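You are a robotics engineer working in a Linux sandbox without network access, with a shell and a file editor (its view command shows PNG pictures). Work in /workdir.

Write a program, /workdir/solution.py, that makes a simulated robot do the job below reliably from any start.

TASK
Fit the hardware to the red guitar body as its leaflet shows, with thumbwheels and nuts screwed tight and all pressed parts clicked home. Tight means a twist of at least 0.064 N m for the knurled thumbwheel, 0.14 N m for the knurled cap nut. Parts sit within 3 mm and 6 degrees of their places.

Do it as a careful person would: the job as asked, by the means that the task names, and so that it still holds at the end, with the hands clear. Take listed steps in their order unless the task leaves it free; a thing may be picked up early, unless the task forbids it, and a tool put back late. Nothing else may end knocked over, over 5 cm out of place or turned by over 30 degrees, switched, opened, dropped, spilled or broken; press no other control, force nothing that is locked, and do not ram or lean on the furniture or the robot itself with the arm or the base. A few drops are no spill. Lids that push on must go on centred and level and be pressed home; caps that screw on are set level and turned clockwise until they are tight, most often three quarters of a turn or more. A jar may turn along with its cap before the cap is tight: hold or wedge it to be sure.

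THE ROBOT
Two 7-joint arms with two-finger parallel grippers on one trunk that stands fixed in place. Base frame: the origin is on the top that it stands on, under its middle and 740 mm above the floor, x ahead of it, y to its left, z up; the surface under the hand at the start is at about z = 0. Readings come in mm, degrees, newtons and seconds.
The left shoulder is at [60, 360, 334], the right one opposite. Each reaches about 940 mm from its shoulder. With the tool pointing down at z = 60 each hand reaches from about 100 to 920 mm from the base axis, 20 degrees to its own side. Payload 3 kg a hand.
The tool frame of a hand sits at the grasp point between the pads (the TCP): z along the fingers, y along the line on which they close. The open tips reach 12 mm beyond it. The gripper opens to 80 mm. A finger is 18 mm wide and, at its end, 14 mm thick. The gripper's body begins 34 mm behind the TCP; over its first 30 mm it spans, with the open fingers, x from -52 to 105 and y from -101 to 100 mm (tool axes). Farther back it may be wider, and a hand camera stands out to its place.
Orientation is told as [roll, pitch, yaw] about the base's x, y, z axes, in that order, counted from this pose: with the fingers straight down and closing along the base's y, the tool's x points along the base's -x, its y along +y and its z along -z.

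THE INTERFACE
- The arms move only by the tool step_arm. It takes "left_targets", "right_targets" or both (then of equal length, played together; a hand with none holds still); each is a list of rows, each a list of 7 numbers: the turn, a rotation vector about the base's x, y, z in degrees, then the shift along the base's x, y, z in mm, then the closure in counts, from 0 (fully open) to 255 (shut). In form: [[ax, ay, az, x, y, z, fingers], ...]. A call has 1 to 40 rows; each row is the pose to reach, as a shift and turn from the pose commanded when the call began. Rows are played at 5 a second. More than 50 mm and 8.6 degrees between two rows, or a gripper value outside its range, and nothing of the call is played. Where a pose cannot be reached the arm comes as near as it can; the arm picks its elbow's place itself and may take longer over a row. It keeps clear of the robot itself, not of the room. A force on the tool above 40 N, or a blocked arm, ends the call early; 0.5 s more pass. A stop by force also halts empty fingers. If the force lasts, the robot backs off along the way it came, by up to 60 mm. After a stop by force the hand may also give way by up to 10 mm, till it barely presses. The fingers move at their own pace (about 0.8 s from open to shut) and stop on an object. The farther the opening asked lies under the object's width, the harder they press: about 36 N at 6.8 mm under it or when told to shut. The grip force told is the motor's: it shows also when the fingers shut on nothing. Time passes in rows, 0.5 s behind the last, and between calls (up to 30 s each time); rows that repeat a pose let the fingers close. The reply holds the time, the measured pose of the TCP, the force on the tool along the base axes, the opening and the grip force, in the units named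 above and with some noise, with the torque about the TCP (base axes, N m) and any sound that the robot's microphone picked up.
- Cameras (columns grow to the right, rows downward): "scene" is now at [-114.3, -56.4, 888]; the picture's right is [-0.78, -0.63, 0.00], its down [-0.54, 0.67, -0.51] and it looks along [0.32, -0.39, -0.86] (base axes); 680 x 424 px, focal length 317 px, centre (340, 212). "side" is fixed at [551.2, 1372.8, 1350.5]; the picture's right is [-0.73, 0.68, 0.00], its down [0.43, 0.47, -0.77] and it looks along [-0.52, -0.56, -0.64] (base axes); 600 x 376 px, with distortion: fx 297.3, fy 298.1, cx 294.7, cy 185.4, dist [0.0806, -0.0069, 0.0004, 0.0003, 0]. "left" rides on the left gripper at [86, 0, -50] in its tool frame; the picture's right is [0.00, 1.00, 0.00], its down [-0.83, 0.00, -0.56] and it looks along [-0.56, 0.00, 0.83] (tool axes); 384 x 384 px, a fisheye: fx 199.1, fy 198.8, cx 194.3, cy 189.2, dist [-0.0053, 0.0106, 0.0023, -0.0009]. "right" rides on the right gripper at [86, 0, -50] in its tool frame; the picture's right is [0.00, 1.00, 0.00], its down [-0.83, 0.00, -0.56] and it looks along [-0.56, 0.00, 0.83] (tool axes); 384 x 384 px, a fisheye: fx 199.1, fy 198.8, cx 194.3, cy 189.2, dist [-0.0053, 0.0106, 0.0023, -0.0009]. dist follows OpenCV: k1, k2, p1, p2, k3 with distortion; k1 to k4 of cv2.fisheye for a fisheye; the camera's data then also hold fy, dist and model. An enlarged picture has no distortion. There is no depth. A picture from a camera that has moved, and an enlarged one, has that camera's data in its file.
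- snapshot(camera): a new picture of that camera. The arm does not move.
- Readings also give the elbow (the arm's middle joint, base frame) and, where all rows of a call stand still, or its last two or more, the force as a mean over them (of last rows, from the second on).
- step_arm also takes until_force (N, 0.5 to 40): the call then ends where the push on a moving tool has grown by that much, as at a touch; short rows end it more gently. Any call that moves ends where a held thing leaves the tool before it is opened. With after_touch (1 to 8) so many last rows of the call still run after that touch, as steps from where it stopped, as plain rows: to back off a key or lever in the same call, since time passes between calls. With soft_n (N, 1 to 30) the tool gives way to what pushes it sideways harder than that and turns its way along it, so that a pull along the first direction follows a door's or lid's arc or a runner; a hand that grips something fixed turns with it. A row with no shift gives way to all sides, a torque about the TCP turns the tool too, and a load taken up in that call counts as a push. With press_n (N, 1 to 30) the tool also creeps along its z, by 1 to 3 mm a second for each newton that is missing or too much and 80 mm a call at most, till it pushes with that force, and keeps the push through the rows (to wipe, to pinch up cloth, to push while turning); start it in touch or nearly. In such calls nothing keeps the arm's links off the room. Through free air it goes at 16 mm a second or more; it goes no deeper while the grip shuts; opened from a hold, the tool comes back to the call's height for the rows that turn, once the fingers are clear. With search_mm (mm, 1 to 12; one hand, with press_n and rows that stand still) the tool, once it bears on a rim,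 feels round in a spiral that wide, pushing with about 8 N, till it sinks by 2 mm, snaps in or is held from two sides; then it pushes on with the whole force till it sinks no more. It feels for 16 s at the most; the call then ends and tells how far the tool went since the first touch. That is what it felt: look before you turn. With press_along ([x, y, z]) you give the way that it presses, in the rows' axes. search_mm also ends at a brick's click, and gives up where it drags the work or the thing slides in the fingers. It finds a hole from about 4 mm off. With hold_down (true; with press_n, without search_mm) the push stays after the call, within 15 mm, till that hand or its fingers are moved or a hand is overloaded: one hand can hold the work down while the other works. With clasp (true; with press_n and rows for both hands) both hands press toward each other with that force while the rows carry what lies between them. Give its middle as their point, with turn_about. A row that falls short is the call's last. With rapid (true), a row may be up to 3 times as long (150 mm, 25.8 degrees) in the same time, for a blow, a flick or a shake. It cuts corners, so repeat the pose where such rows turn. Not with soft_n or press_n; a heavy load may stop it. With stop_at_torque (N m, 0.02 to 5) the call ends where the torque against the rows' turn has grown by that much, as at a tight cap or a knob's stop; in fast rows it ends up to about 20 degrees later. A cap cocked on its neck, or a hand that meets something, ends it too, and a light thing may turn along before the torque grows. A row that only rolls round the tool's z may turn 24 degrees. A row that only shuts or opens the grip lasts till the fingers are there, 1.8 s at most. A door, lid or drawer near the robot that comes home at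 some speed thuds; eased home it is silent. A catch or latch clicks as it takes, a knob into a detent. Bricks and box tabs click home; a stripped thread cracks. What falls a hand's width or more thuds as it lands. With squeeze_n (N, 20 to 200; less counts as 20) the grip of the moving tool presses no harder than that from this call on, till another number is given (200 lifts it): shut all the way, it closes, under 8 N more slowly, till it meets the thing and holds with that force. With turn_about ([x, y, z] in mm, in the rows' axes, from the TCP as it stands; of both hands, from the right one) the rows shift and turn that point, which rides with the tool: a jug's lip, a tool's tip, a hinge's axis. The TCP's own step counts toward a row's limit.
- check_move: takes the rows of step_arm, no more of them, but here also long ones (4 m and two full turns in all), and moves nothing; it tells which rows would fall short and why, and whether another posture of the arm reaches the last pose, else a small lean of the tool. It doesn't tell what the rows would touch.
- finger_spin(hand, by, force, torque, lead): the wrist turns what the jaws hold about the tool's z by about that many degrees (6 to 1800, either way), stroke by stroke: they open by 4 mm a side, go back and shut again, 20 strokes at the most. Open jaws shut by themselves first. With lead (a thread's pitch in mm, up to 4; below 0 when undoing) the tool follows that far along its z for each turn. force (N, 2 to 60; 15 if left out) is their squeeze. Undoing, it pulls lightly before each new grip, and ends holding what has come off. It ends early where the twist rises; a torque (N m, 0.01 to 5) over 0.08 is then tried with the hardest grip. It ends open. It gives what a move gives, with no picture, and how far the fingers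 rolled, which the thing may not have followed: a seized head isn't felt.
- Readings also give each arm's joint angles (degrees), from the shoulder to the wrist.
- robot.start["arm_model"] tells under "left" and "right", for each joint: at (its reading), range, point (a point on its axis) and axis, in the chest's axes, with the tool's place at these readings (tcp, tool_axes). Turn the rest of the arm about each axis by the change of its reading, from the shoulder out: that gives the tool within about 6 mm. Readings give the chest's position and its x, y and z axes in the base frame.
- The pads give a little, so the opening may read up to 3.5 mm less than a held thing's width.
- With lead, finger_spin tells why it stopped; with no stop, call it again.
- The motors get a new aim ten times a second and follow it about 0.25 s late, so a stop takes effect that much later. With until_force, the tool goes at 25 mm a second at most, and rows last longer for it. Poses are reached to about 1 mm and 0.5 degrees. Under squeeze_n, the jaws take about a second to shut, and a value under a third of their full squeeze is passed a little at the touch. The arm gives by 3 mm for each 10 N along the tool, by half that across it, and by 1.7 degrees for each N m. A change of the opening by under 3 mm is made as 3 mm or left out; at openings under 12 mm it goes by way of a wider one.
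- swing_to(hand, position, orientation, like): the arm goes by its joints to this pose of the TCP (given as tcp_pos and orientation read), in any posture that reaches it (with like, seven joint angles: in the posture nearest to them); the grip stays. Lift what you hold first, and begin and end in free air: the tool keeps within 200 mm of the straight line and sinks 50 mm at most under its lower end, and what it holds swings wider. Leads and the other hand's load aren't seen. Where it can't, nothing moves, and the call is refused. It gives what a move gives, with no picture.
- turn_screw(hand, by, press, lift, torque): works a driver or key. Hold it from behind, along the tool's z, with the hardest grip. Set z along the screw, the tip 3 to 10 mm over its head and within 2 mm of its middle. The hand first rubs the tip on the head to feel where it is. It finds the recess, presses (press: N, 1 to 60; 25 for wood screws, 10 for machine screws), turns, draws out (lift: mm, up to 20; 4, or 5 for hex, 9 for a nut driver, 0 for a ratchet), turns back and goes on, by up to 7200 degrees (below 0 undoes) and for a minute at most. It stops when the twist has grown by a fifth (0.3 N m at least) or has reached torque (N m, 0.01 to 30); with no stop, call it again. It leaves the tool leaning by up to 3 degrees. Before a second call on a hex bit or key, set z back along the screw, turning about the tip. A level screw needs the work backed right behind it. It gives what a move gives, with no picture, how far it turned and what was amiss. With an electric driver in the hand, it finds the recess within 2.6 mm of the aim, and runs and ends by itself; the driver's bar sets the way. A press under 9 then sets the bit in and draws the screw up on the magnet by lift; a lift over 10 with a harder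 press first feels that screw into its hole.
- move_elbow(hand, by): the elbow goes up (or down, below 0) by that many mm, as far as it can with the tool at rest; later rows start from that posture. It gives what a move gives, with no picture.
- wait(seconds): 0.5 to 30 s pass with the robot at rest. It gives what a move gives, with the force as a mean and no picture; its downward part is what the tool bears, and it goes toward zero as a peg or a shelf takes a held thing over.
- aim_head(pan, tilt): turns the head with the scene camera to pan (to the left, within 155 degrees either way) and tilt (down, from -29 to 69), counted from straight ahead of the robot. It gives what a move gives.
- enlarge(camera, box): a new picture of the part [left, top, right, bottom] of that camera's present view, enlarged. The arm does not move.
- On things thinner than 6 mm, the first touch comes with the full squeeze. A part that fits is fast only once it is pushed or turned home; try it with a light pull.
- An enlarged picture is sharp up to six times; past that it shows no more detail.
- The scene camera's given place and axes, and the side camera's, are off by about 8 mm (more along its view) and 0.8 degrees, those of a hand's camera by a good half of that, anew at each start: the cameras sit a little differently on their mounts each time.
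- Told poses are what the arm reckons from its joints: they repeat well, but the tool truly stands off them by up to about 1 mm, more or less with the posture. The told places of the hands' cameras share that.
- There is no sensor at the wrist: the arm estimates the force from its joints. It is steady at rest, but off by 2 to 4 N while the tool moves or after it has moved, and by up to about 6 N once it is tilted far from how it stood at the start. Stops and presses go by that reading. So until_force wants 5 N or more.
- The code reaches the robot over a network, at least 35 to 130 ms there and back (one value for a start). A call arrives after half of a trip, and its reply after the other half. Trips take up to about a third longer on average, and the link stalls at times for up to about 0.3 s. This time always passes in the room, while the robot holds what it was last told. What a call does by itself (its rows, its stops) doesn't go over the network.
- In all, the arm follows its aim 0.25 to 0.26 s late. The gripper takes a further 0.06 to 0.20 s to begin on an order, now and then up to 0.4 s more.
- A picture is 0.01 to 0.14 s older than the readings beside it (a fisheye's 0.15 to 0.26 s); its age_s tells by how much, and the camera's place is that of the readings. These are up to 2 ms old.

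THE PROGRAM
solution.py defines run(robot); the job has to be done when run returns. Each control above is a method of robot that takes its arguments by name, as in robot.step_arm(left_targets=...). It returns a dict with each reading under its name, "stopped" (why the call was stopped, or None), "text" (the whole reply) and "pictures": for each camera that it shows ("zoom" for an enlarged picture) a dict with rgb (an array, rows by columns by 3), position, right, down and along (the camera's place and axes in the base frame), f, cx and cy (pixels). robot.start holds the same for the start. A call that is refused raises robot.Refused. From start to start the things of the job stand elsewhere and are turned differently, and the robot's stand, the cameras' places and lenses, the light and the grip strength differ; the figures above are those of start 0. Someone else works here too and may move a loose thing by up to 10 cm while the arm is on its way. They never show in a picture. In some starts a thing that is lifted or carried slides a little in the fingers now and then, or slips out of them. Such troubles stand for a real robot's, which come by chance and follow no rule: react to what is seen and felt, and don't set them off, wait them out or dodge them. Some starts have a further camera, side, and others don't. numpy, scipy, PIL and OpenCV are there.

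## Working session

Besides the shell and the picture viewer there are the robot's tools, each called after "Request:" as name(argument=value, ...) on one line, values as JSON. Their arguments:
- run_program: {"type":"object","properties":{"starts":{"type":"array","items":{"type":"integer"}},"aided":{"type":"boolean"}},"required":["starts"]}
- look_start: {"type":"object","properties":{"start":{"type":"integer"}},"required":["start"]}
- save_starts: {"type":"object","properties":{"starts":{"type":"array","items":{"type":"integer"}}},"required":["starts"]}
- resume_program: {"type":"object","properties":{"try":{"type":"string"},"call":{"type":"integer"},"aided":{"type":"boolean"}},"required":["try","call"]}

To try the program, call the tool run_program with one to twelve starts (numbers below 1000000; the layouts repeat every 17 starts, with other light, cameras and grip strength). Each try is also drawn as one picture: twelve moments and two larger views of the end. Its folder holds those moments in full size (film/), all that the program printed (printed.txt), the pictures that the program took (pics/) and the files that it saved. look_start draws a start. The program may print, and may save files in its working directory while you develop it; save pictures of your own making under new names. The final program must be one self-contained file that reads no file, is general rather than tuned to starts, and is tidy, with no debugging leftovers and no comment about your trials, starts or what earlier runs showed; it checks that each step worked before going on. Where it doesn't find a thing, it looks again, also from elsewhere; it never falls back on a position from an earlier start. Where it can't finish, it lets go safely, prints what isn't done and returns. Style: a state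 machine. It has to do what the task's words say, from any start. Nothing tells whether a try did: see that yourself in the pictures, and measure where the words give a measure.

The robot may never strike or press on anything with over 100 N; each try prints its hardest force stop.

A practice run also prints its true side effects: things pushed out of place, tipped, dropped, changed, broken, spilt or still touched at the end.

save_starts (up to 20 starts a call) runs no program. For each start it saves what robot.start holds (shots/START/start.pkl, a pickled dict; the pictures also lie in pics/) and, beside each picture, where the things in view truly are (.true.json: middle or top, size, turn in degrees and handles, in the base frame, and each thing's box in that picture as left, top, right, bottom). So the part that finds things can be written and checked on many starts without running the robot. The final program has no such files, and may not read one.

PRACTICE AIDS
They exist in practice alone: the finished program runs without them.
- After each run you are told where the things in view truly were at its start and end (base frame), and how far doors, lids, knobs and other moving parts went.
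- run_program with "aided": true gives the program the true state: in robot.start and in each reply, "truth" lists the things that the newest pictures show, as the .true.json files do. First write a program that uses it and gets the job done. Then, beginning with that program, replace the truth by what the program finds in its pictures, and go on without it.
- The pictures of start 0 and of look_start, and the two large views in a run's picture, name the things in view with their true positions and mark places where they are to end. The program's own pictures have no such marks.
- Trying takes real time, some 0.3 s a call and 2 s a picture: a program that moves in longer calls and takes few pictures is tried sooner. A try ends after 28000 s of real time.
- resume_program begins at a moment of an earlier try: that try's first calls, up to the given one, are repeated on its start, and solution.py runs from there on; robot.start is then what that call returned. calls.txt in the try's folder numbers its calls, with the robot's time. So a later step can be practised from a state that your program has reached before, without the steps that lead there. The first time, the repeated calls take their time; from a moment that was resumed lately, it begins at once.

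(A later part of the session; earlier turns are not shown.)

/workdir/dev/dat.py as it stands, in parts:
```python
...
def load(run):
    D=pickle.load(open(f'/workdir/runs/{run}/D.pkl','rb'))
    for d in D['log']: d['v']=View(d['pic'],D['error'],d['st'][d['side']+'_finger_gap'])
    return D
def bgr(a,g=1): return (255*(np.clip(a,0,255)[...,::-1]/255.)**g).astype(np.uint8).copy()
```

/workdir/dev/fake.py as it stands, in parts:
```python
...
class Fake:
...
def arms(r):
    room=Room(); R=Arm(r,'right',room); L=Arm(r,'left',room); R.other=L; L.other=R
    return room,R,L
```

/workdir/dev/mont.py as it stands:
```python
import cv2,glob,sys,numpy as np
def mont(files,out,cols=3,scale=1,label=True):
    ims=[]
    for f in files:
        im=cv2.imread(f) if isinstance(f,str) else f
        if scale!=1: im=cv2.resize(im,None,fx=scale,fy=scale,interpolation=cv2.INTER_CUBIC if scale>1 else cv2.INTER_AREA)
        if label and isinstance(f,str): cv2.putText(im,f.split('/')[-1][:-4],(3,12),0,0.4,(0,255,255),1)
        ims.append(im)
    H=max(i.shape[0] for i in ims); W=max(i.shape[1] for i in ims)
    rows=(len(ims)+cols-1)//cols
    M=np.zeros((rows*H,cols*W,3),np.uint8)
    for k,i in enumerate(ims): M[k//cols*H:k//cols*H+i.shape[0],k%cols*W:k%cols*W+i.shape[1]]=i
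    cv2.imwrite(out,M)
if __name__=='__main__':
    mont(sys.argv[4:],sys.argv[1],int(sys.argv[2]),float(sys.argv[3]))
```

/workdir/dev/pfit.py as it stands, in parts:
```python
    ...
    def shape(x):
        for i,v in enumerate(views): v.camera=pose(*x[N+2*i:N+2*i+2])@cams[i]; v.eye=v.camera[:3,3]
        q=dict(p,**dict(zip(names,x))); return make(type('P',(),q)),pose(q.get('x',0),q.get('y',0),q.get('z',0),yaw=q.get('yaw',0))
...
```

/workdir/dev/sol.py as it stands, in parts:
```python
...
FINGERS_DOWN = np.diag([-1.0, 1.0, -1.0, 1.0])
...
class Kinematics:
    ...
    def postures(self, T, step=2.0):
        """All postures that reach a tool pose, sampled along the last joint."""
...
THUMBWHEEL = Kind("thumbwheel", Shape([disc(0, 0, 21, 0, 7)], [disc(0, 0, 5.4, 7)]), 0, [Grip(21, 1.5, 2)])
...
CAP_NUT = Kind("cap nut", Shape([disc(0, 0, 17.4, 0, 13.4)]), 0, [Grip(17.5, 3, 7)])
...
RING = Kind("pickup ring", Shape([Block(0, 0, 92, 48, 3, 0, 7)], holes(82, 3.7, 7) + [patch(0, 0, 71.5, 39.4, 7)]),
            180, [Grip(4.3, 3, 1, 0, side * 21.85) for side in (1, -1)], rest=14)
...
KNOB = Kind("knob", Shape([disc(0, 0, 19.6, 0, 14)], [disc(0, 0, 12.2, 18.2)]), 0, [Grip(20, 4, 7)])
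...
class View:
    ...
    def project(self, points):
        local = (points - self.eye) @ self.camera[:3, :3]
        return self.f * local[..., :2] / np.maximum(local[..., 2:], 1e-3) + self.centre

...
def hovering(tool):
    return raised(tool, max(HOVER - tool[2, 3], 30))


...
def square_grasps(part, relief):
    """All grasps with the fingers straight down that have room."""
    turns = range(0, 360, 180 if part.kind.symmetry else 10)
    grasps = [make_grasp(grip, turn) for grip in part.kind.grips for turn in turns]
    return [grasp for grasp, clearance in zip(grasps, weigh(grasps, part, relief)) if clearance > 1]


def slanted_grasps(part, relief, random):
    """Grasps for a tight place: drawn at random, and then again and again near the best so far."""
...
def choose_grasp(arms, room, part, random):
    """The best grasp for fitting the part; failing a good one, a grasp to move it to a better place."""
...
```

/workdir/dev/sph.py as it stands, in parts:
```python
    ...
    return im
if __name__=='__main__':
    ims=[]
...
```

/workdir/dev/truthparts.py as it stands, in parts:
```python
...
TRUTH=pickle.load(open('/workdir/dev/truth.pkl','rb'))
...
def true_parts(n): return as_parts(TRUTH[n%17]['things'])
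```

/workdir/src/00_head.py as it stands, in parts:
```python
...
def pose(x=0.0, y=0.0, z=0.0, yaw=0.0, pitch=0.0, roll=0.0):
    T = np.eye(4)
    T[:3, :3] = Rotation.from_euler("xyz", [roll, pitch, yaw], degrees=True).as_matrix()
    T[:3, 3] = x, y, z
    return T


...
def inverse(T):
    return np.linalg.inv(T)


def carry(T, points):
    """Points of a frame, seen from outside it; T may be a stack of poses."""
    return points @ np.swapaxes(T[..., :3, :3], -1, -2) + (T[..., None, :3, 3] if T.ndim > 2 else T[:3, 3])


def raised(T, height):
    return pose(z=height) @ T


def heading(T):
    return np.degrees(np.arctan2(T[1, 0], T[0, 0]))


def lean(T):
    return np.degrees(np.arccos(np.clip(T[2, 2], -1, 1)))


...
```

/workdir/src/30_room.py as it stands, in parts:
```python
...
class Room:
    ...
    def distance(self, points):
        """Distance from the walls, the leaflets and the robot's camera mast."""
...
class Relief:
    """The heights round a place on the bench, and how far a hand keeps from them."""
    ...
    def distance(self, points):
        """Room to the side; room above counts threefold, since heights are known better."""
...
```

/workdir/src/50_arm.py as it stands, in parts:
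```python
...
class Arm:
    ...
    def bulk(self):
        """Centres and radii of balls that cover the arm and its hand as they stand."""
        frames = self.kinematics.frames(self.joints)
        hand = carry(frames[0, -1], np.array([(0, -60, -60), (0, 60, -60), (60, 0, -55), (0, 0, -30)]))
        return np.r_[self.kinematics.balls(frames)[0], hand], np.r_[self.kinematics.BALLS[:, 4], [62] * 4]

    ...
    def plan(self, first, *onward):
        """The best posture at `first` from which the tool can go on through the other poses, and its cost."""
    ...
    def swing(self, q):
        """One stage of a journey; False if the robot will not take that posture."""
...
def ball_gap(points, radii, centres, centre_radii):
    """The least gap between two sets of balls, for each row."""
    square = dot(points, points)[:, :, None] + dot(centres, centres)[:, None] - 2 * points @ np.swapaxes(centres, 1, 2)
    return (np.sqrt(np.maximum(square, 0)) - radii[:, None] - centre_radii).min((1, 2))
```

```bash
cd /workdir && cat src/60_grasp.py dev/exp.py dev/t6.py dev/common.py dev/truthparts.py dev/build.py dev/tap.py; cat runs/016_start14/solution.py
```

```text
# ---------------------------------------------------------------------------------- choosing grasps

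HOVER = 140      # the height of the TCP at which journeys begin and end


@dataclass
class Grasp:
    """A way to take a part: the tool's pose in the part's frame, and the arm and posture to come in with."""
    grip: Grip
    tool: np.ndarray
    gap: float
    cost: float
    square: bool = True
    arm: Arm = None
    posture: np.ndarray = None


def hovering(tool):
    return raised(tool, max(HOVER - tool[2, 3], 30))


def crowding(clearance):
    return np.where(clearance > 0.5, 8, 60) * np.maximum(0, 6 - clearance) ** 2


def make_grasp(grip, turn, skew=0.0, pitch=0.0, shift=0.0, rise=0.0):
    """The grasp at a grip, with the hand turned, skewed, pitched, shifted along its pads and raised."""
    tips = grip.tips + rise + 4 * np.cos(np.radians(pitch)) + 9 * abs(np.sin(np.radians(pitch)))
    tool = pose(grip.x, grip.y, tips, yaw=grip.yaw + turn + skew) @ pose(x=shift, pitch=pitch) @ pose(z=8) @ FINGERS_DOWN
    span = (grip.width + 18 * abs(np.sin(np.radians(skew)))) / np.cos(np.radians(skew))
    cost = 3 * abs(grip.x) + 0.15 * pitch ** 2 + 0.2 * skew ** 2 + 2 * shift ** 2 + 60 * (rise / grip.spare) ** 2
    return Grasp(grip, tool, np.clip(span + 7, 14, 80), cost, grip.fit and not (skew or pitch or shift or rise))


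def weigh(grasps, part, relief):
    """Adds to each grasp's cost for how narrowly the hand passes its surroundings; returns the clearances."""
    gaps, clearance = np.ceil([grasp.gap for grasp in grasps]), np.zeros(len(grasps))
    tools = part.pose @ np.array([grasp.tool for grasp in grasps])
    for gap in np.unique(gaps):
        clearance[gaps == gap] = relief.clearance(tools[gaps == gap], gap)
    for grasp, extra in zip(grasps, crowding(clearance)):
        grasp.cost += extra
    return clearance


def square_grasps(part, relief):
    """All grasps with the fingers straight down that have room."""
    turns = range(0, 360, 180 if part.kind.symmetry else 10)
    grasps = [make_grasp(grip, turn) for grip in part.kind.grips for turn in turns]
    return [grasp for grasp, clearance in zip(grasps, weigh(grasps, part, relief)) if clearance > 1]


def slanted_grasps(part, relief, random):
    """Grasps for a tight place: drawn at random, and then again and again near the best so far."""
    kind, grasps, draws, clearances = part.kind, [], [], []
    spread = np.array([180 * (not kind.symmetry), 20 * (kind.radius > 2 * kind.grips[0].width), 20, 4, 0.5])
    for narrowing in (None, 0.3, 0.12, 0.05):
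        if narrowing is None:
            fresh = [(kind.grips[k % len(kind.grips)], np.array([180 * random.integers(2), 0, 0, 0, 0.2]))
                     for k in range(900)]
        else:
            fresh = [draws[k] for k in np.argsort([grasp.cost for grasp in grasps])[:20]] * 15
        fresh = [(grip, np.clip(mean + (narrowing or 1) * spread * random.normal(size=5),
                                (-np.inf, -40, -45, -6, 0), (np.inf, 40, 45, 6, 1))) for grip, mean in fresh]
        batch = [make_grasp(grip, *values[:4], values[4] * grip.spare) for grip, values in fresh]
        clearances += list(weigh(batch, part, relief))
        grasps, draws = grasps + batch, draws + fresh
    return [grasp for grasp, clearance in zip(grasps, clearances) if clearance > 0.3]


def cheapest(arm, options, tries=60):
    """Of (cost, tool pose, item) options, the one that the arm does best: its whole cost, posture and item."""
    best, failed = (np.inf, None, None), []
    for cost, tool, item in sorted(options, key=lambda option: option[0]):
        if cost + 40 > best[0] or len(failed) > tries:
            break
        if any(np.abs(tool - other)[:3, :3].max() < 0.1 and apart(tool, other) < 8 for other in failed):
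            continue
        posture, effort = arm.plan(hovering(tool), raised(tool, 35), tool)
        failed.append(tool)
        if cost + effort < best[0]:
            best = cost + effort, posture, item
    return best


def choose_grasp(arms, room, part, random):
    """The best grasp for fitting the part; failing a good one, a grasp to move it to a better place."""
    relief, best = Relief(room, part.pose[:3, 3], part), None
    square = square_grasps(part, relief)
    choices = ((arms[0], 0, lambda: [grasp for grasp in square if grasp.square]), (arms[0], 250, lambda: square),
               (arms[0], 250, lambda: slanted), (arms[1], 400, lambda: square + slanted))
    slanted = []
    for index, (arm, surcharge, grasps) in enumerate(choices):
        if best and best.cost < surcharge + 100:
            break
        if index == 2:
            slanted = slanted_grasps(part, relief, random)
        cost, posture, grasp = cheapest(arm, [(grasp.cost, part.pose @ grasp.tool, grasp) for grasp in grasps()])
        if grasp and (best is None or cost + surcharge < best.cost):
            best = replace(grasp, cost=cost + surcharge, arm=arm, posture=posture, square=index == 0)
    return best
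# first mechanics experiments
from common import *
import os,re,pickle
from pfit import draw
N=int(re.search(r'start(\d+)',os.getcwd()).group(1))
KN={'gold pickup':(GOLD_PICKUP,90),'black pickup':(BLACK_PICKUP,90),'preamp battery':(BATTERY,0),'guitar bridge':(BRIDGE,90),'gold tailpiece':(TAILPIECE,90),'white pickguard':(PICKGUARD,180),'four-pot control panel':(PANEL,0),'toggle switch':(SWITCH,0),'orange switch cap':(SWITCH_CAP,0),'gold output jack':(JACK,0),'knurled thumbwheel':(THUMBWHEEL,0),'knurled cap nut':(CAP_NUT,0),'black control knob':(KNOB,0),'cream pickup ring':(RING,90)}
def true_parts(n):
    return [Part(KN[t['name']][0],pose(*t['centre'][:2],t['foot_top_z'][0],yaw=(t['yaw']+KN[t['name']][1]) if KN[t['name']][0].symmetry else 0)) for t in pickle.load(open('/workdir/dev/truth.pkl','rb'))[n%17]['things'] if t['name'] in KN]
cnt=[0]
def shot(v,S,T,name):
    cnt[0]+=1; cv2.imwrite('o%03d_%s.png'%(cnt[0],name.replace(' ','')),draw(v,S,T))
def vec(T): return np.r_[T[:3,3],Rotation.from_matrix(T[:3,:3]).as_rotvec(degrees=True)]
def tell(R,what,extra=''):
    r=R.reply; txt=[l for l in r['text'].split('\n') if not re.match(r'(left|right)_|chest|clock|head pan',l)]
    print('  ',what,'tcp',R.tool[:3,3],'F',np.array(R.read('ft_force')),'gap',R.read('finger_gap'),'grip',R.read('grip_force'),extra,'|',' / '.join(txt)[:330])
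def choose(R,tools,gap,relief,pen,hover):
    cl=relief.clearance(tools,gap); c=pen+10*np.maximum(0,7-cl)**2; best=(np.inf,)
    for k in np.argsort(c)[:40]:
        if c[k]>best[0] or cl[k]<.5: break
        H=raised(tools[k],hover-tools[k][2,3]); q,cost=R.plan(H,raised(tools[k],30),tools[k])
        if cost+c[k]<best[0]: best=(cost+c[k],k,q,cl[k])
    print('   choose',best); return best[1],best[2]
def pick_up(R,room,part,dx=0):
    k=part.kind; print('PICK',k.name,part.pose[:3,3])
    G=[pose(yaw=t)@pose(g.x,g.y,g.tips+12,yaw=g.yaw+f)@FINGERS_DOWN for g in k.grips for t in k.turns() for f in ((0,180) if k.symmetry==360 or g.y else (0,))]
    gap=max(14,k.grips[0].width+8); G=np.array(G)
    i,q=choose(R,part.pose@G,gap,Relief(room,part.pose[:3,3],part),np.abs(G[:,0,3])*3*(k.symmetry>0),140)
    R.travel(q); views=[]
    for h in (None,28):
        if h: R.set_gap(gap); R.move(raised(part.pose@G[i],h))
        v=R.look(carry(part.pose,np.array([0,0,k.height/2])),k.radius+10); views.append(v); r=np.arange(-4,4.1,.8); T=part.pose
        if not h: T=best_pose([v],k.shape,T@offsets(x=r,y=r,yaw=np.arange(-3,3.1,1) if k.symmetry else [0]))
        T=fit_shape(views,k.shape,T,T,(2,2,.7 if h else 0,0,0,3 if k.symmetry else 0)); print('   seen',vec(inverse(part.pose)@T),round(agreement(v,k.shape,T),2)); part.pose=T
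    shot(v,k.shape,T,k.name+'_pre')
    T=T.copy(); T[2,3]=round(k.rest)
    R.move(T@G[i]@pose(x=dx),pace=10,until_force=8); tell(R,'down',vec(inverse(T@G[i])@R.tool))
    held=inverse(R.tool)@part.pose; held[1,3]=inverse(G[i])[1,3]
    R.set_gap(0); tell(R,'shut')
    R.move(raised(R.tool,140-R.tool[2,3])); tell(R,'up')
    return inspect(R,k,held)
def inspect(R,k,held):
    v=R.look(carry(R.tool@held,np.array([0,0,k.height/2])),k.radius+6); T=v.tool@held
    T=fit_shape([v],k.shape,T,v.tool,(1,.4,.5,.5,2,1 if k.symmetry else 0),(2,1.2,.7,.4)); new=inverse(v.tool)@T
    print('   in hand',vec(new@inverse(held)),new[:3,3],round(agreement(v,k.shape,T),2)); shot(v,k.shape,T,k.name+'_held')
    return new
def sight(R,room,seat,k=None,held=None):
    G=room.guitar; v=R.look(carry(G@seat,np.zeros(3)),75)
    A=Assembly([(Shape(GUITAR_FIXTURES.blocks[:-4],GUITAR_CAVITIES),np.eye(4))]+[(p.kind.shape,inverse(G)@p.pose) for p in room.parts if p.fitted],[(k.shape,inverse(G)@v.tool@held)] if k else [])
    T=fit_shape([v],A,G,G@seat,(1,1,.7,.1,.1,.2)); print('   guitar',vec(inverse(G@seat)@T@seat),round(agreement(v,A,T),2)); shot(v,A,T,'guitar')
    return T
def bring(R,room,part,held,seat,entry,yaws=None):
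    """hover with the foot 4 mm above the entry height; returns the tool pose when seated"""
    k=part.kind; G=room.guitar; S=np.array([seat@pose(yaw=t) for t in (yaws or k.turns(15))])
    i,q=choose(R,raised(G@S@inverse(held),max(0,1-(seat@inverse(held))[2,3]+12)),k.grips[0].width+4,Relief(room,(G@seat)[:3,3],part),np.zeros(len(S)),150)
    R.travel(q); seat=S[i]; R.move(raised(G@seat@inverse(held),entry-seat[2,3]+14))
    held=inspect(R,k,held); L=sight(R,room,seat,k,held)
    W=L@seat@inverse(held); R.move(raised(W,entry-seat[2,3]+3),pace=10)
    return W,held,seat
def rel(R,W): return 'rel %s'%(R.tool[:3,3]-W[:3,3])
def still(R,n=5,**o): return R.play([[0,0,0,0,0,0,R.closure]]*n,**o)
def seen_on(R,room,part,seat):
    k=part.kind; R.move(raised(R.tool,35)); R.set_gap(70); L=sight(R,room,seat); T=L@seat
    v=R.look(carry(T,np.array([0,0,k.height/2])),k.radius+10); A=Assembly([(k.shape,seat)],[])
    T=best_pose([v],k.shape,T@offsets(z=np.arange(-8,8.1,.5))); T=fit_shape([v],k.shape,T,T,(.3,.3,3,1,1,1 if k.symmetry else 0)); shot(v,k.shape,T,k.name+'_on')
    print('   ON',vec(inverse(L@seat)@T),round(agreement(v,k.shape,T),2)); part.pose=room.guitar@seat; part.fitted=True
    R.move(raised(R.tool,150-R.tool[2,3]))
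import sys,time; sys.path.insert(0,"/workdir/dev")
from dat import *
from fake import *
from truthparts import *
np.set_printoptions(precision=0)
for n in map(int,sys.argv[1:]):
    r=Fake(n); room,R,L=arms(r); room.guitar=TRUTH[n]['G']; room.parts=true_parts(n); rng=np.random.default_rng(0); t0=time.time()
    def put(A,T): q=A.plan(T@FINGERS_DOWN)[0]; A.swing(q)
    put(L,pose(220,660,400,yaw=60)); put(R,pose(330,-400,720)); out=[]
    for p in room.parts:
        g=choose_grasp((R,L),room,p,rng)
        if g is None: out.append('NONE %s %s'%(p.kind.name,p.pose[:2,3]))
        elif not g.square or g.cost>250: out.append('%s %s %s%s c%d tilt%d cl%.1f'%(p.kind.name,p.pose[:2,3],g.arm.side[0],'' if g.square else '-relay',g.cost,180-lean(g.tool),Relief(room,p.pose[:3,3],p).clearance((p.pose@g.tool)[None],g.gap)[0]))
    print(n,'%.0fs'%(time.time()-t0),'; '.join(out),flush=True)
import sys,time; sys.path.insert(0,'/workdir/dev')
from sol import *
from tap import Tap
np.set_printoptions(suppress=True,linewidth=200,precision=2)
def begin(robot):
    r=Tap(robot); room=Room(); R=Arm(r,'right',room); L=Arm(r,'left',room); R.other=L; L.other=R
    T=L.tool; T[0,3]=min(T[0,3],400); T[2,3]=420; L.move(T)
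    L.travel(L.plan(pose(220,660,400,yaw=60)@FINGERS_DOWN)[0])
    R.travel(R.plan(pose(400,-300,380,pitch=24)@FINGERS_DOWN)[0])
    r.tag='home'; v=R.look((380,-300,50),450); G=spot_guitar(v)
    G,e,sc=fit_guitar([v],G,R.error,False); room.guitar=G; print('rough',G[:3,3],heading(G),sc)
    views=[v]; r.tag='cal'
    for x,y,z,yaw,pitch in ((0,0,220,0,10),(0,30,140,-80,0),(0,-60,140,80,0),(0,0,200,150,10),(0,0,200,-150,10),(0,60,110,0,0),(-20,-60,110,0,0)):
        q,c=R.plan(G@pose(x,y,z,yaw=yaw,pitch=pitch)@FINGERS_DOWN)
        if q is None: print('no',x,y,yaw); continue
        R.travel(q); views.append(R.look(carry(G,np.array([-10,y,0.])),z*.8))
    G,R.error,sc=fit_guitar(views,G,R.error); room.guitar=G
    print('guitar',G[:3,3],round(heading(G),2),R.error,round(sc,2))
    return r,room,R,L,G
from sol import *
import pickle
KN={'gold pickup':(GOLD_PICKUP,90),'black pickup':(BLACK_PICKUP,90),'preamp battery':(BATTERY,0),'guitar bridge':(BRIDGE,90),'gold tailpiece':(TAILPIECE,90),'white pickguard':(PICKGUARD,180),'four-pot control panel':(PANEL,0),'toggle switch':(SWITCH,0),'orange switch cap':(SWITCH_CAP,0),'gold output jack':(JACK,0),'knurled thumbwheel':(THUMBWHEEL,0),'knurled cap nut':(CAP_NUT,0),'black control knob':(KNOB,0),'cream pickup ring':(RING,90)}
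TRUTH=pickle.load(open('/workdir/dev/truth.pkl','rb'))
def as_parts(things):
    return [Part(KN[t['name']][0],pose(*t['centre'][:2],t['foot_top_z'][0],yaw=(t['yaw']+KN[t['name']][1]) if KN[t['name']][0].symmetry else 0)) for t in things if t['name'] in KN]
def true_parts(n): return as_parts(TRUTH[n%17]['things'])
import glob
open('/workdir/dev/sol.py','w').write(''.join(open(f).read() for f in sorted(glob.glob('/workdir/src/*.py'))))
# wraps the robot: keeps every picture with the truth beside it
import pickle,time
class Tap:
    def __init__(s,robot):
        s.r=robot; s.start=robot.start; s.Refused=robot.Refused; s.log=[]; s.tag=''; s.last=robot.start
    def __getattr__(s,name):
        f=getattr(s.r,name)
        def call(**k):
            r=f(**k)
            if 'clock' in r and 'right_tcp_pos' in r: s.last=r
            if name in('enlarge','snapshot'):
                s.log.append(dict(tag=s.tag,side=k['camera'],pic=list(r['pictures'].values())[0],truth=r.get('truth'),st={a:b for a,b in s.last.items() if a not in('pictures','arm_model','truth')}))
            return r
        return call
    def save(s,**extra): pickle.dump(dict(log=s.log,**extra),open('D.pkl','wb'))
import sys; sys.path.insert(0,'/workdir/dev')
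from exp import *
def run(robot):
    r,room,R,L,G=begin(robot); room.parts=true_parts(N)
    def get(k): return min([p for p in room.parts if p.kind is k and not p.fitted],key=lambda p:abs(np.hypot(p.pose[0,3]-60,p.pose[1,3]+360)-450))
    def fit(k,seat,entry,mode,dx=0,yaws=None,spots=((0,0),)):
        p=get(k); held=pick_up(R,room,p,dx); W,held,seat=bring(R,room,p,held,seat,entry,yaws)
        low=max(-3,50.7+12-W[2,3])
        R.move(raised(W,low),pace=1.5,until_force=6); tell(R,'in',rel(R,W))
        if R.tool[2,3]-W[2,3]>entry-seat[2,3]-2.5:
            still(R,press_n=12,search_mm=4); tell(R,'search',rel(R,W))
        if mode=='press':
            for f in (10,20,30): still(R,8,press_n=f); tell(R,'press%d'%f,rel(R,W))
            R.move(raised(R.tool,6),pace=1,until_force=6); tell(R,'pull',rel(R,W))
            R.move(raised(W,low),pace=1.5,until_force=6); tell(R,'in',rel(R,W))
        if mode=='screw':
            for j in range(3):
                R.call('finger_spin',hand='right',by=1080,lead=1.0,torque=.09 if k is THUMBWHEEL else .18,force=30); tell(R,'spin',rel(R,W)); print(R.read('orientation'),R.read('wrist_torque'))
                R.closure=int(255*(1-R.read('finger_gap')/80))
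        else: R.set_gap(max(12.5,k.grips[0].width+4)); tell(R,'open')
        if mode=='push':
            R.move(raised(R.tool,20)); R.set_gap(0)
            for x,y in spots:
                P=W.copy(); P[:3,3]=carry(W@held,np.array([x,y,(14.2 if k is PANEL else k.height)+12])); R.move(raised(P,max(10,R.tool[2,3]-P[2,3]))); R.move(raised(P,7))
                R.move(raised(P,-4),pace=1.5,until_force=6); tell(R,'touch',rel(R,P))
                for f in (15,30): still(R,8,press_n=f); tell(R,'push%d'%f,rel(R,P))
                R.move(raised(R.tool,28))
        seen_on(R,room,p,seat)
    if N==7:
        fit(TAILPIECE,pose(0,-90),23.3,'press'); fit(CAP_NUT,pose(41,-90,13),23.3,'screw',1.5); fit(CAP_NUT,pose(-41,-90,13),23.3,'screw')
    if N==15:
        fit(THUMBWHEEL,pose(37,-44,3.2),21,'screw',1.5); fit(THUMBWHEEL,pose(-37,-44,3.2),21,'screw'); fit(BRIDGE,pose(0,-44,10.2),21,'press')
    if N==24:
        fit(BATTERY,pose(-78,78,-14,yaw=-90),0,'push'); fit(PICKGUARD,pose(-78.3,79.4,5,yaw=90.55),10,'push',spots=((0,-13),))
    if N==0:
        fit(BLACK_PICKUP,pose(0,0,-12),0,'push'); fit(GOLD_PICKUP,pose(0,88,-12),0,'push'); fit(RING,pose(0,0,0),8.6,'push',spots=((0,33),(0,-33)))
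    if N==14:
        fit(SWITCH,pose(88,147,-14),0,'press'); fit(JACK,pose(-42,-142.8,-14),0,'press'); fit(SWITCH_CAP,pose(88,147,11),23,'press')
    if N==32:
        fit(PANEL,pose(-92,-66,-12,yaw=90),0,'push'); fit(KNOB,pose(-92,-47,4.7),17.5,'press'); fit(KNOB,pose(-92,-85,4.7),17.5,'press',1.5)
```

View /workdir/start0/pics/000_scene.png

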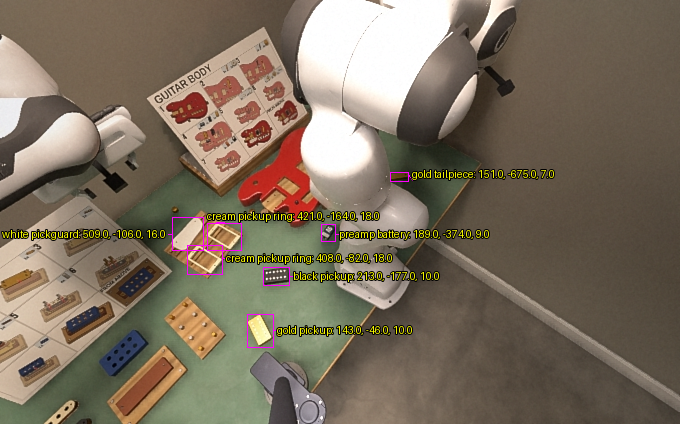

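```bash
cd /workdir && cat dev/fake.py dev/dat.py dev/pfit.py && python3 - <<'E'
import sys; sys.path.insert(0,'/workdir/dev')
from truthparts import *
np.set_printoptions(precision=0,suppress=True,linewidth=220)
for n in TRUTH:
    G=TRUTH[n]['G']; print(n,G[:2,3],round(heading(G),1),len(true_parts(n)), 'missing',[ (k.name,c-sum(p.kind is k for p in true_parts(n))) for k,c in ((THUMBWHEEL,2),(CAP_NUT,2),(KNOB,4),(RING,2)) if c-sum(p.kind is k for p in true_parts(n))])
E
```

```text
# kinematic stand-in for planning tests
import pickle,numpy as np
from sol import *
class Fake:
    class Refused(Exception): pass
    def __init__(s,n):
        s.start=pickle.load(open(f'/workdir/shots/{n}/start.pkl','rb')); s.st=dict(s.start); s.n=0
    def swing_to(s,hand,position,orientation,like):
        s.st=dict(s.st); s.st[hand+'_tcp_pos']=position; s.st[hand+'_orientation']=orientation; s.st[hand+'_joint angles']=like; s.n+=1
        return s.st
def arms(r):
    room=Room(); R=Arm(r,'right',room); L=Arm(r,'left',room); R.other=L; L.other=R
    return room,R,L
import sys,pickle,glob; sys.path.insert(0,'/workdir/dev')
from sol import *
from mont import mont
np.set_printoptions(suppress=True,linewidth=200,precision=2)
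def load(run):
    D=pickle.load(open(f'/workdir/runs/{run}/D.pkl','rb'))
    for d in D['log']: d['v']=View(d['pic'],D['error'],d['st'][d['side']+'_finger_gap'])
    return D
def bgr(a,g=1): return (255*(np.clip(a,0,255)[...,::-1]/255.)**g).astype(np.uint8).copy()
# parametric multi-view fit of shapes, for modelling
from dat import *
def logim(v): return cv2.GaussianBlur(np.log(v.rgb.astype(np.float32)+12),(0,0),1.0)
def pfit(views,make,p0,reaches=(1.5,1,.6,.4),fixed=(),sig=3):
    names=[k for k in p0 if k not in fixed]; p=dict(p0); I=[logim(v) for v in views]
    x=np.r_[[p[k] for k in names],np.zeros(2*len(views))].astype(float); x0=x.copy(); N=len(names); sig=np.r_[[sig]*N,[.15]*(2*len(views))]; cams=[v.camera.copy() for v in views]
    def shape(x):
        for i,v in enumerate(views): v.camera=pose(*x[N+2*i:N+2*i+2])@cams[i]; v.eye=v.camera[:3,3]
        q=dict(p,**dict(zip(names,x))); return make(type('P',(),q)),pose(q.get('x',0),q.get('y',0),q.get('z',0),yaw=q.get('yaw',0))
    for reach in reaches:
        S,T=shape(x); obs=[]
        for v,im in zip(views,I):
            P,t=S.edges(carry(inverse(T),v.eye)); W=carry(T,P); px,n,g=v.find_edges(im,W,t@T[:3,:3].T,reach); ok=g>.05
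            obs.append((px[ok],n[ok],np.minimum(g[ok]/.25,1)**.5,W[ok]))
        def pts(x):
            S,T=shape(x); out=[]
            for b in S.blocks+S.marks: out.append(b)
            return S,T
        # each edge point is tied to its block through that block's signed distance
        S,T=shape(x); B=S.blocks+S.marks; ties=[]
        for px,n,w,W in obs:
            L=carry(inverse(T),W); d=np.array([abs(b.distance(L))+np.maximum(0,np.maximum(b.foot-L[:,2],L[:,2]-b.top)) for b in B]); k=d.argmin(0)
            c=np.array([[b.x,b.y,b.foot] for b in B])[k]; s=np.array([[b.length/2,b.width/2,max(b.top-b.foot,1e-6)] for b in B])[k]
            ties.append((k,(L-c)/s))
        def res(x):
            S,T=shape(x); B=S.blocks+S.marks; C=np.array([[b.x,b.y,b.foot] for b in B]); Z=np.array([[b.length/2,b.width/2,max(b.top-b.foot,1e-6)] for b in B]); out=[]
            for v,(px,n,w,W),(k,u) in zip(views,obs,ties):
                out.append(dot(v.project(carry(T,C[k]+u*Z[k]))-px,n)*w)
            return np.r_[np.concatenate(out),(x-x0)/sig]
        r=least_squares(res,x,loss='cauchy',f_scale=.6,max_nfev=15); x=r.x
    S,T=shape(x); print({k:round(float(v),2) for k,v in zip(names,x)},'res',round(np.median(abs(r.fun)),2),'off',abs(x[N:]).max().round(2))
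    return S,T
def draw(v,S,T,k=1):
    im=cv2.resize(bgr(v.rgb,.75),None,fx=k,fy=k,interpolation=cv2.INTER_CUBIC); P,_=S.edges(carry(inverse(T),v.eye))
    for u in np.round((v.project(carry(T,P))+.5)*k-.5).astype(int):
        if 0<=u[0]<im.shape[1]-1 and 0<=u[1]<im.shape[0]-1: im[u[1]:u[1]+2,u[0]:u[0]+2]=(255,0,255)
    return im
0 [ 379. -497.] 0.1 17 missing [('thumbwheel', 1), ('cap nut', 2)]
1 [ 380. -497.] -0.1 18 missing [('thumbwheel', 1), ('cap nut', 1)]
2 [ 380. -147.] -0.0 16 missing [('thumbwheel', 2), ('cap nut', 2)]
3 [ 381. -397.] 0.0 20 missing []Traceback (most recent call last):
  File "<stdin>", line 5, in <module>
TypeError: 'NoneType' object is not subscriptable
```

```bash
cd /workdir && cat > dev/t7.py <<'E'
import sys,time; sys.path.insert(0,"/workdir/dev")
from dat import *
from fake import *
from truthparts import *
np.set_printoptions(precision=0)
def reasons(self,q,travelling=True):
        frames = self.kinematics.frames(q)
        balls, link, radius = self.kinematics.balls(frames), *self.kinematics.BALLS[:, [0, 4]].T
        hand = carry(frames[:, -1], np.r_[self.skin, self.load])
        points = np.concatenate([balls[:, link > 1], hand], 1)
        radii = np.r_[radius[link > 1], np.zeros(hand.shape[1])]
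        outer = np.r_[link[link > 1] > 5, np.ones(hand.shape[1], bool)]
        others, other_radii = self.other.bulk()
        links = radii > 0
        free = [(self.room.distance(points) - radii - np.where(outer, 3, 10) * links)[:, links | travelling].min(1),
                (points[..., 2] - radii - self.TRAVEL_FLOOR)[:, links | travelling].min(1),
                ball_gap(points, radii, others[None], other_radii) - 25,
                ball_gap(points[:, outer], radii[outer], balls[:, link < 3], radius[link < 3]),
                ball_gap(balls[:, link == 5], radius[link == 5], balls[:, link < 3], radius[link < 3]) - 20]
        return np.array(free).T
def diag(n,xy):
    r=Fake(n); room,R,L=arms(r); room.guitar=TRUTH[n]['G']; room.parts=true_parts(n); rng=np.random.default_rng(0)
    def put(A,T): q=A.plan(T@FINGERS_DOWN)[0]; A.swing(q)
    put(L,pose(220,660,400,yaw=60)); put(R,pose(330,-400,720))
    p=min(room.parts,key=lambda p:np.linalg.norm(p.pose[:2,3]-xy)); rel=Relief(room,p.pose[:3,3],p)
    sq=square_grasps(p,rel); sl=slanted_grasps(p,rel,rng)
    print(n,p.kind.name,p.pose[:2,3],'yaw',round(heading(p.pose)),'g',carry(inverse(room.guitar),p.pose[:3,3])[:2],'square',len(sq),'slanted',len(sl))
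    for A in (R,L):
        ok=[];best=(-999,)
        gs=sq+sl; gs=[gs[i] for i in rng.permutation(len(gs))[:150]]
        for g in gs:
            T=p.pose@g.tool
            q,c=A.plan(hovering(T),raised(T,35),T)
            if q is not None: ok.append((g.cost,c,180-lean(g.tool)))
            Q=A.kinematics.postures(T,3)
            if len(Q):
                f=reasons(A,Q,False); k=f.min(1).argmax()
                if f[k].min()>best[0]:
                    QH=A.kinematics.postures(hovering(T),3); fh=reasons(A,QH) if len(QH) else np.zeros((1,5))-99
                    best=(f[k].min(),f[k],fh[fh.min(1).argmax()],180-lean(g.tool))
        print('  ',A.side,'ok',len(ok),np.array(sorted(ok)[:3]).tolist() and np.array(sorted(ok)[:3]).round().tolist(),'best at grasp',best)
if __name__=='__main__':
    for n in TRUTH:
        if TRUTH[n] is None: continue
        r=Fake(n); room,R,L=arms(r); room.guitar=TRUTH[n]['G']; room.parts=true_parts(n); rng=np.random.default_rng(0)
        def put(A,T): q=A.plan(T@FINGERS_DOWN)[0]; A.swing(q)
        put(L,pose(220,660,400,yaw=60)); put(R,pose(330,-400,720))
        if n%2!=int(sys.argv[1]): continue
        for p in room.parts:
            if choose_grasp((R,L),room,p,rng) is None: diag(n,p.pose[:2,3]); sys.stdout.flush()
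E
python3 dev/build.py; (python3 dev/t7.py 0 > /tmp/a0.txt 2>&1 & python3 dev/t7.py 1 > /tmp/a1.txt 2>&1; wait); cat /tmp/a0.txt /tmp/a1.txt | sed 's/np.float64//g; s/array//g' | cut -c1-230
```

```text
0 battery [ 189. -374.] yaw 98 g [-190.  123.] square 12 slanted 1647
   right ok 0 [] best at grasp ((-8.906407744734821), ([198.,  14., 434.,  -9.,  31.]), ([-99., -99., -99., -99., -99.]), (0.02299204011652023))
   left ok 0 [] best at grasp ((-33.955242774454135), ([-26.,  14., -34., 435., 202.]), ([ 74.,  40.,  -8., 433., 202.]), (0.1257938372853573))
2 bridge [ 115. -474.] yaw -120 g [-265. -327.] square 10 slanted 1728
   right ok 0 [] best at grasp ((-18.030183544722604), ([-18.,  10., 477., -13.,  49.]), ([-99., -99., -99., -99., -99.]), (10.265043472718986))
   left ok 0 [] best at grasp ((-55.4282066239433), ([ 11.,  12., -55., 451., 202.]), ([-35.,  38., -77., 447., 204.]), (12.944055568942929))
2 knob [ 505. -306.] yaw 0 g [ 125. -159.] square 0 slanted 0
   right ok 0 [] best at grasp (-999,)
   left ok 0 [] best at grasp (-999,)
2 toggle switch [ 115. -248.] yaw 0 g [-265. -101.] square 72 slanted 1781
   right ok 0 [] best at grasp ((17.351841495505937), ([ 48.,  17., 259.,  19.,  88.]), ([-99., -99., -99., -99., -99.]), (24.73054731278657))
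   left ok 1 [[231.0, 106.0, 31.0]] best at grasp ((13.13481964991314), ([ 70.,  18.,  13., 314., 145.]), ([ 80.,  37.,  28., 297., 147.]), (30.692645815589344))
6 gold pickup [ 160. -240.] yaw 102 g [-220.   57.] square 12 slanted 1733
   right ok 0 [] best at grasp ((23.092841664837607), ([138.,  24., 322.,  23.,  27.]), ([ 87.,  40., 295.,  25.,  64.]), (2.3099554612207953))
   left ok 3 [[131.0, 131.0, 21.0], [158.0, 130.0, 24.0], [209.0, 153.0, 31.0]] best at grasp ((12.382506712633827), ([ 73.,  14.,  12., 314., 152.]), ([ 73.,  37.,  18., 276., 142.]), (23.874693895891568))
6 knob [ 656. -528.] yaw 0 g [ 276. -231.] square 0 slanted 11
   right ok 0 [] best at grasp ((0.47691958326799977), ([  4.,   0., 483., 375., 172.]), ([  1.,  37., 428., 371., 172.]), (28.009483754547006))
   left ok 0 [] best at grasp (-999,)
8 knob [ 142. -458.] yaw 0 g [-239. -161.] square 36 slanted 1711
   right ok 0 [] best at grasp ((11.879167034590779), ([ 68.,  12., 459.,  15.,  85.]), ([-99., -99., -99., -99., -99.]), (20.98182461999923))
   left ok 0 [] best at grasp ((-49.43222710040253), ([-28.,  12., -49., 450., 196.]), ([-60.,  39., -70., 450., 204.]), (9.83556453859498))
8 knob [ 674. -535.] yaw 0 g [ 293. -238.] square 0 slanted 0
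   right ok 0 [] best at grasp (-999,)
   left ok 0 [] best at grasp (-999,)
10 battery [425. -86.] yaw -102 g [ 44. 211.] square 0 slanted 0
   right ok 0 [] best at grasp (-999,)
   left ok 0 [] best at grasp (-999,)
10 bridge [ 189. -396.] yaw 117 g [-191.  -99.] square 0 slanted 970
   right ok 0 [] best at grasp ((-4.695153553160253), ([159.,  15., 413.,  -5.,  48.]), ([159.,  40., 374.,   4.,  48.]), (2.381006444672579))
   left ok 0 [] best at grasp ((-26.815199957228245), ([-27.,  14., -27., 448., 204.]), ([-35.,  39., -38., 446., 204.]), (3.3589886331852767))
10 knob [ 514. -461.] yaw 0 g [ 134. -164.] square 0 slanted 0
   right ok 0 [] best at grasp (-999,)
   left ok 0 [] best at grasp (-999,)
12 battery [ 66. 230.] yaw -46 g [-314.  326.] square 12 slanted 1769
   right ok 0 [] best at grasp ((-7.301603001207496), ([ -4.,  17.,  -7., 339., 155.]), ([-13.,  38., -15., 305., 147.]), (16.598986791641693))
   left ok 0 [] best at grasp ((17.681071928779204), ([ 25.,  18., 229.,  21.,  78.]), ([-99., -99., -99., -99., -99.]), (15.991669356154262))
12 bridge [ 146. -237.] yaw 37 g [-234. -141.] square 10 slanted 1644
   right ok 0 [] best at grasp ((13.711615614432787), ([ 83.,  14., 299.,  26.,  80.]), ([-99., -99., -99., -99., -99.]), (11.25054686374915))
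   left ok 1 [[137.0, 125.0, 10.0]] best at grasp ((14.418046652444332), ([ 19.,  14.,  15., 349., 158.]), ([ 13.,  39.,   1., 342., 153.]), (4.480209176365037))
12 toggle switch [ 207. -337.] yaw 0 g [-173. -241.] square 72 slanted 1771
   right ok 0 [] best at grasp ((24.73274788849571), ([ 25.,  25., 450.,  32.,  78.]), ([-99., -99., -99., -99., -99.]), (12.037052593206568))
   left ok 6 [[53.0, 121.0, 15.0], [87.0, 102.0, 24.0], [119.0, 122.0, 9.0]] best at grasp ((20.61661295665087), ([ 34.,  30.,  21., 438., 203.]), ([ 44.,  38.,  37., 435., 202.]), (20.76128324621581))
14 bridge [ 158. -463.] yaw 67 g [-223.  -66.] square 0 slanted 1160
   right ok 0 [] best at grasp ((3.4813884025368935), ([161.,  15., 432.,   3.,  52.]), ([163.,  40., 391.,   5.,  51.]), (2.3519920760622597))
   left ok 0 [] best at grasp ((-66.71844276922934), ([-56.,  15., -67., 449., 193.]), ([-63.,  39., -68., 451., 203.]), (9.919248869669786))
14 knob [ 522. -382.] yaw 0 g [142.  14.] square 0 slanted 0
   right ok 0 [] best at grasp (-999,)
   left ok 0 [] best at grasp (-999,)
1 black pickup [ 673. -174.] yaw 25 g [292. 323.] square 0 slanted 0
   right ok 0 [] best at grasp (-999,)
   left ok 0 [] best at grasp (-999,)
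1 output jack [ 662. -736.] yaw 0 g [ 282. -239.] square 0 slanted 84
   right ok 10 [[297.0, 137.0, 36.0], [311.0, 131.0, 36.0], [321.0, 133.0, 33.0]] best at grasp ((12.592166106584443), ([ 34.,  13., 510., 432., 200.]), ([  2.,  37., 442., 426., 199.]), (32.171726991223835))
   left ok 0 [] best at grasp (-999,)
1 thumbwheel [ 390. -723.] yaw 0 g [  10. -226.] square 0 slanted 0
   right ok 0 [] best at grasp (-999,)
   left ok 0 [] best at grasp (-999,)
3 battery [ 184. -397.] yaw -84 g [-197.    0.] square 12 slanted 1639
   right ok 0 [] best at grasp ((0.39790103383616326), ([159.,  14., 394.,   0.,  48.]), ([232.,  39., 454.,   1.,  53.]), (7.443669295020499))
   left ok 0 [] best at grasp ((-25.57787033215631), ([-23.,  14., -26., 446., 204.]), ([ 41.,  39.,  -0., 442., 204.]), (8.293327404456107))
3 thumbwheel [ 501. -565.] yaw 0 g [ 120. -168.] square 0 slanted 0
   right ok 0 [] best at grasp (-999,)
   left ok 0 [] best at grasp (-999,)
5 bridge [ 213. -434.] yaw -90 g [-168. -137.] square 0 slanted 1013
   right ok 0 [] best at grasp ((15.50302560439195), ([ 90.,  16., 475.,  24.,  82.]), ([-99., -99., -99., -99., -99.]), (9.258332828637691))
   left ok 0 [] best at grasp (-999,)
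7 bridge [ 197. -422.] yaw 68 g [-184.  -25.] square 0 slanted 909
   right ok 0 [] best at grasp ((-4.995488069611909), ([160.,  14., 431.,  -5.,  48.]), ([182.,  39., 410.,  20.,  58.]), (4.260178000880103))
   left ok 0 [] best at grasp ((-58.67864612691478), ([ 13.,  15., -59., 433., 201.]), ([ 21.,  39., -34., 427., 199.]), (10.815134853174953))
7 knob [ 463. -575.] yaw 0 g [  82. -178.] square 0 slanted 0
   right ok 0 [] best at grasp (-999,)
   left ok 0 [] best at grasp (-999,)
11 black pickup [159. 250.] yaw 17 g [-220.  347.] square 12 slanted 1781
   right ok 1 [[146.0, 114.0, 26.0]] best at grasp ((6.201623488439225), ([ 63.,   6.,  20., 339., 160.]), ([ 16.,  37.,  15., 305., 142.]), (26.282976847339455))
   left ok 0 [] best at grasp ((20.2802208308089), ([ 30.,  20., 267.,  29.,  82.]), ([-99., -99., -99., -99., -99.]), (14.134171246634537))
11 knob [ 526. -262.] yaw 0 g [ 146. -167.] square 0 slanted 0
   right ok 0 [] best at grasp (-999,)
   left ok 0 [] best at grasp (-999,)
11 knob [514. -52.] yaw 0 g [134.  43.] square 0 slanted 0
   right ok 0 [] best at grasp (-999,)
   left ok 0 [] best at grasp (-999,)
15 battery [ 194. -324.] yaw 125 g [-187.   73.] square 12 slanted 1612
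   right ok 0 [] best at grasp ((7.38089830626096), ([110.,  15., 310.,   7.,  49.]), ([218.,  39., 438.,   6.,  56.]), (6.71619497105371))
   left ok 0 [] best at grasp ((-16.39557889130964), ([ -5.,  19., -16., 407., 190.]), ([ 20.,  39.,   2., 401., 187.]), (7.000422561829623))
15 knob [ 665. -804.] yaw 0 g [ 285. -407.] square 0 slanted 129
   right ok 0 [] best at grasp ((-1.0765922836459367), ([ 27.,  -1., 500., 411., 191.]), ([  1.,  33., 490., 397., 184.]), (34.73831722848652))
   left ok 0 [] best at grasp (-999,)
15 knob [ 502. -563.] yaw 0 g [ 121. -166.] square 0 slanted 0
   right ok 0 [] best at grasp (-999,)
   left ok 0 [] best at grasp (-999,)
```

```bash
cd /workdir && python3 - <<'E'
import sys; sys.path.insert(0,'/workdir/dev')
from dat import *
D=load('013_start3'); print(D.keys()); G=D['G'] if 'G' in D else None
for i,d in enumerate(D['log']): v=d['v']; print(i,d['tag'],d['side'],v.eye.round(),v.camera[:3,2].round(2),v.rgb.shape,round(v.f))
E
cat dev/mont.py; ls runs runs/015_start3 | head -60
```

```text
dict_keys(['log', 'G', 'error'])
0 home right [ 341. -299.  460.] [ 0.18  0.02 -0.98] (384, 384, 3) 90
1 cal right [ 303. -401.  334.] [ 0.41  0.01 -0.91] (384, 384, 3) 218
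2 cal right [ 365. -286.  240.] [ 0.11 -0.55 -0.83] (384, 384, 3) 270
3 cal right [ 363. -546.  239.] [ 0.09  0.56 -0.82] (384, 384, 3) 271
4 cal right [ 444. -440.  314.] [-0.36  0.2  -0.91] (384, 384, 3) 264
5 cal right [ 446. -365.  314.] [-0.35 -0.21 -0.91] (384, 384, 3) 263
6 cal right [ 294. -340.  210.] [ 0.56  0.01 -0.83] (384, 384, 3) 318
7 cal right [ 273. -460.  210.] [ 0.56  0.01 -0.83] (384, 384, 3) 367
8 survey right [ 600. -717.  379.] [-0.14  0.12 -0.98] (384, 384, 3) 273
9 survey right [ 340. -717.  378.] [ 0.12  0.14 -0.98] (384, 384, 3) 274
10 survey right [  90. -717.  379.] [ 0.18  0.01 -0.98] (384, 384, 3) 274
11 survey right [  91. -476.  379.] [ 0.14 -0.11 -0.98] (384, 384, 3) 274
12 survey right [ 340. -477.  379.] [ 0.12  0.14 -0.98] (384, 384, 3) 274
13 survey right [ 520. -477.  379.] [-0.01  0.18 -0.98] (384, 384, 3) 277
14 survey right [ 522. -238.  379.] [-0.18 -0.01 -0.98] (384, 384, 3) 273
15 survey right [ 340. -235.  379.] [ 0.18  0.01 -0.98] (384, 384, 3) 274
16 survey right [  90. -237.  379.] [ 0.12  0.13 -0.98] (384, 384, 3) 276
17 survey right [ 90.   4. 379.] [ 0.18  0.01 -0.98] (384, 384, 3) 273
18 survey right [340.   4. 379.] [ 0.14 -0.12 -0.98] (384, 384, 3) 274
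19 survey right [601.   4. 379.] [ 0.01 -0.18 -0.98] (384, 384, 3) 273
20 survey right [340. 244. 379.] [ 0.14 -0.12 -0.98] (384, 384, 3) 273
21 survey right [160. 175. 366.] [-0.05  0.07 -1.  ] (384, 384, 3) 276
import cv2,glob,sys,numpy as np
def mont(files,out,cols=3,scale=1,label=True):
    ims=[]
    for f in files:
        im=cv2.imread(f) if isinstance(f,str) else f
        if scale!=1: im=cv2.resize(im,None,fx=scale,fy=scale,interpolation=cv2.INTER_CUBIC if scale>1 else cv2.INTER_AREA)
        if label and isinstance(f,str): cv2.putText(im,f.split('/')[-1][:-4],(3,12),0,0.4,(0,255,255),1)
        ims.append(im)
    H=max(i.shape[0] for i in ims); W=max(i.shape[1] for i in ims)
    rows=(len(ims)+cols-1)//cols
    M=np.zeros((rows*H,cols*W,3),np.uint8)
    for k,i in enumerate(ims): M[k//cols*H:k//cols*H+i.shape[0],k%cols*W:k%cols*W+i.shape[1]]=i
    cv2.imwrite(out,M)
if __name__=='__main__':
    mont(sys.argv[4:],sys.argv[1],int(sys.argv[2]),float(sys.argv[3]))
runs:
002_start1
003_start0
004_start2
005_start2
006_start2
007_start2
009_start2
010_start2
011_start2
012_start2
013_start0
013_start1
013_start2
013_start3
014_start10
014_start11
014_start12
014_start13
014_start14
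014_start15
014_start4
014_start5
014_start6
014_start7
014_start8
014_start9
015_start3
016_start0
016_start14
016_start15
016_start24
016_start32
016_start7
017_start2
017_start5
017_start6

runs/015_start3:
D.pkl
calls.txt
film
film.png
pics
printed.txt
solution.py
```

```bash
cd /workdir && python3 - <<'E'
import sys; sys.path.insert(0,'/workdir/dev')
from dat import *
D=load('013_start3'); G=D['G']
ims=[]
for i in (8,13,14,2,3,19):
    v=D['log'][i]['v']; im=cv2.resize(bgr(v.rgb,.7),None,fx=1.5,fy=1.5,interpolation=cv2.INTER_CUBIC)
    def line(a,b,c):
        P=carry(G,np.linspace(a,b,60)-(0,0,50)); ok=((P-v.eye)@v.camera[:3,2])>20
        for u in np.round((v.project(P[ok])+.5)*1.5-.5).astype(int): cv2.circle(im,tuple(map(int,u)),0,c,-1)
    for y in (-197,243):
        line((167,y,0),(167,y,54),(255,0,255)); line((167,y,54),(167+291*.575,y,345),(255,0,255))
    line((167,-197,0),(167,243,0),(255,255,0)); line((167,-197,54),(167,243,54),(255,0,255))
    line((366,-454,0),(366,500,0),(255,0,0)); line((366,-454,0),(-400,-454,0),(255,0,0))
    ims.append(im)
mont(ims,'/tmp/m.png',3)
E
```

```text
(no output)
```

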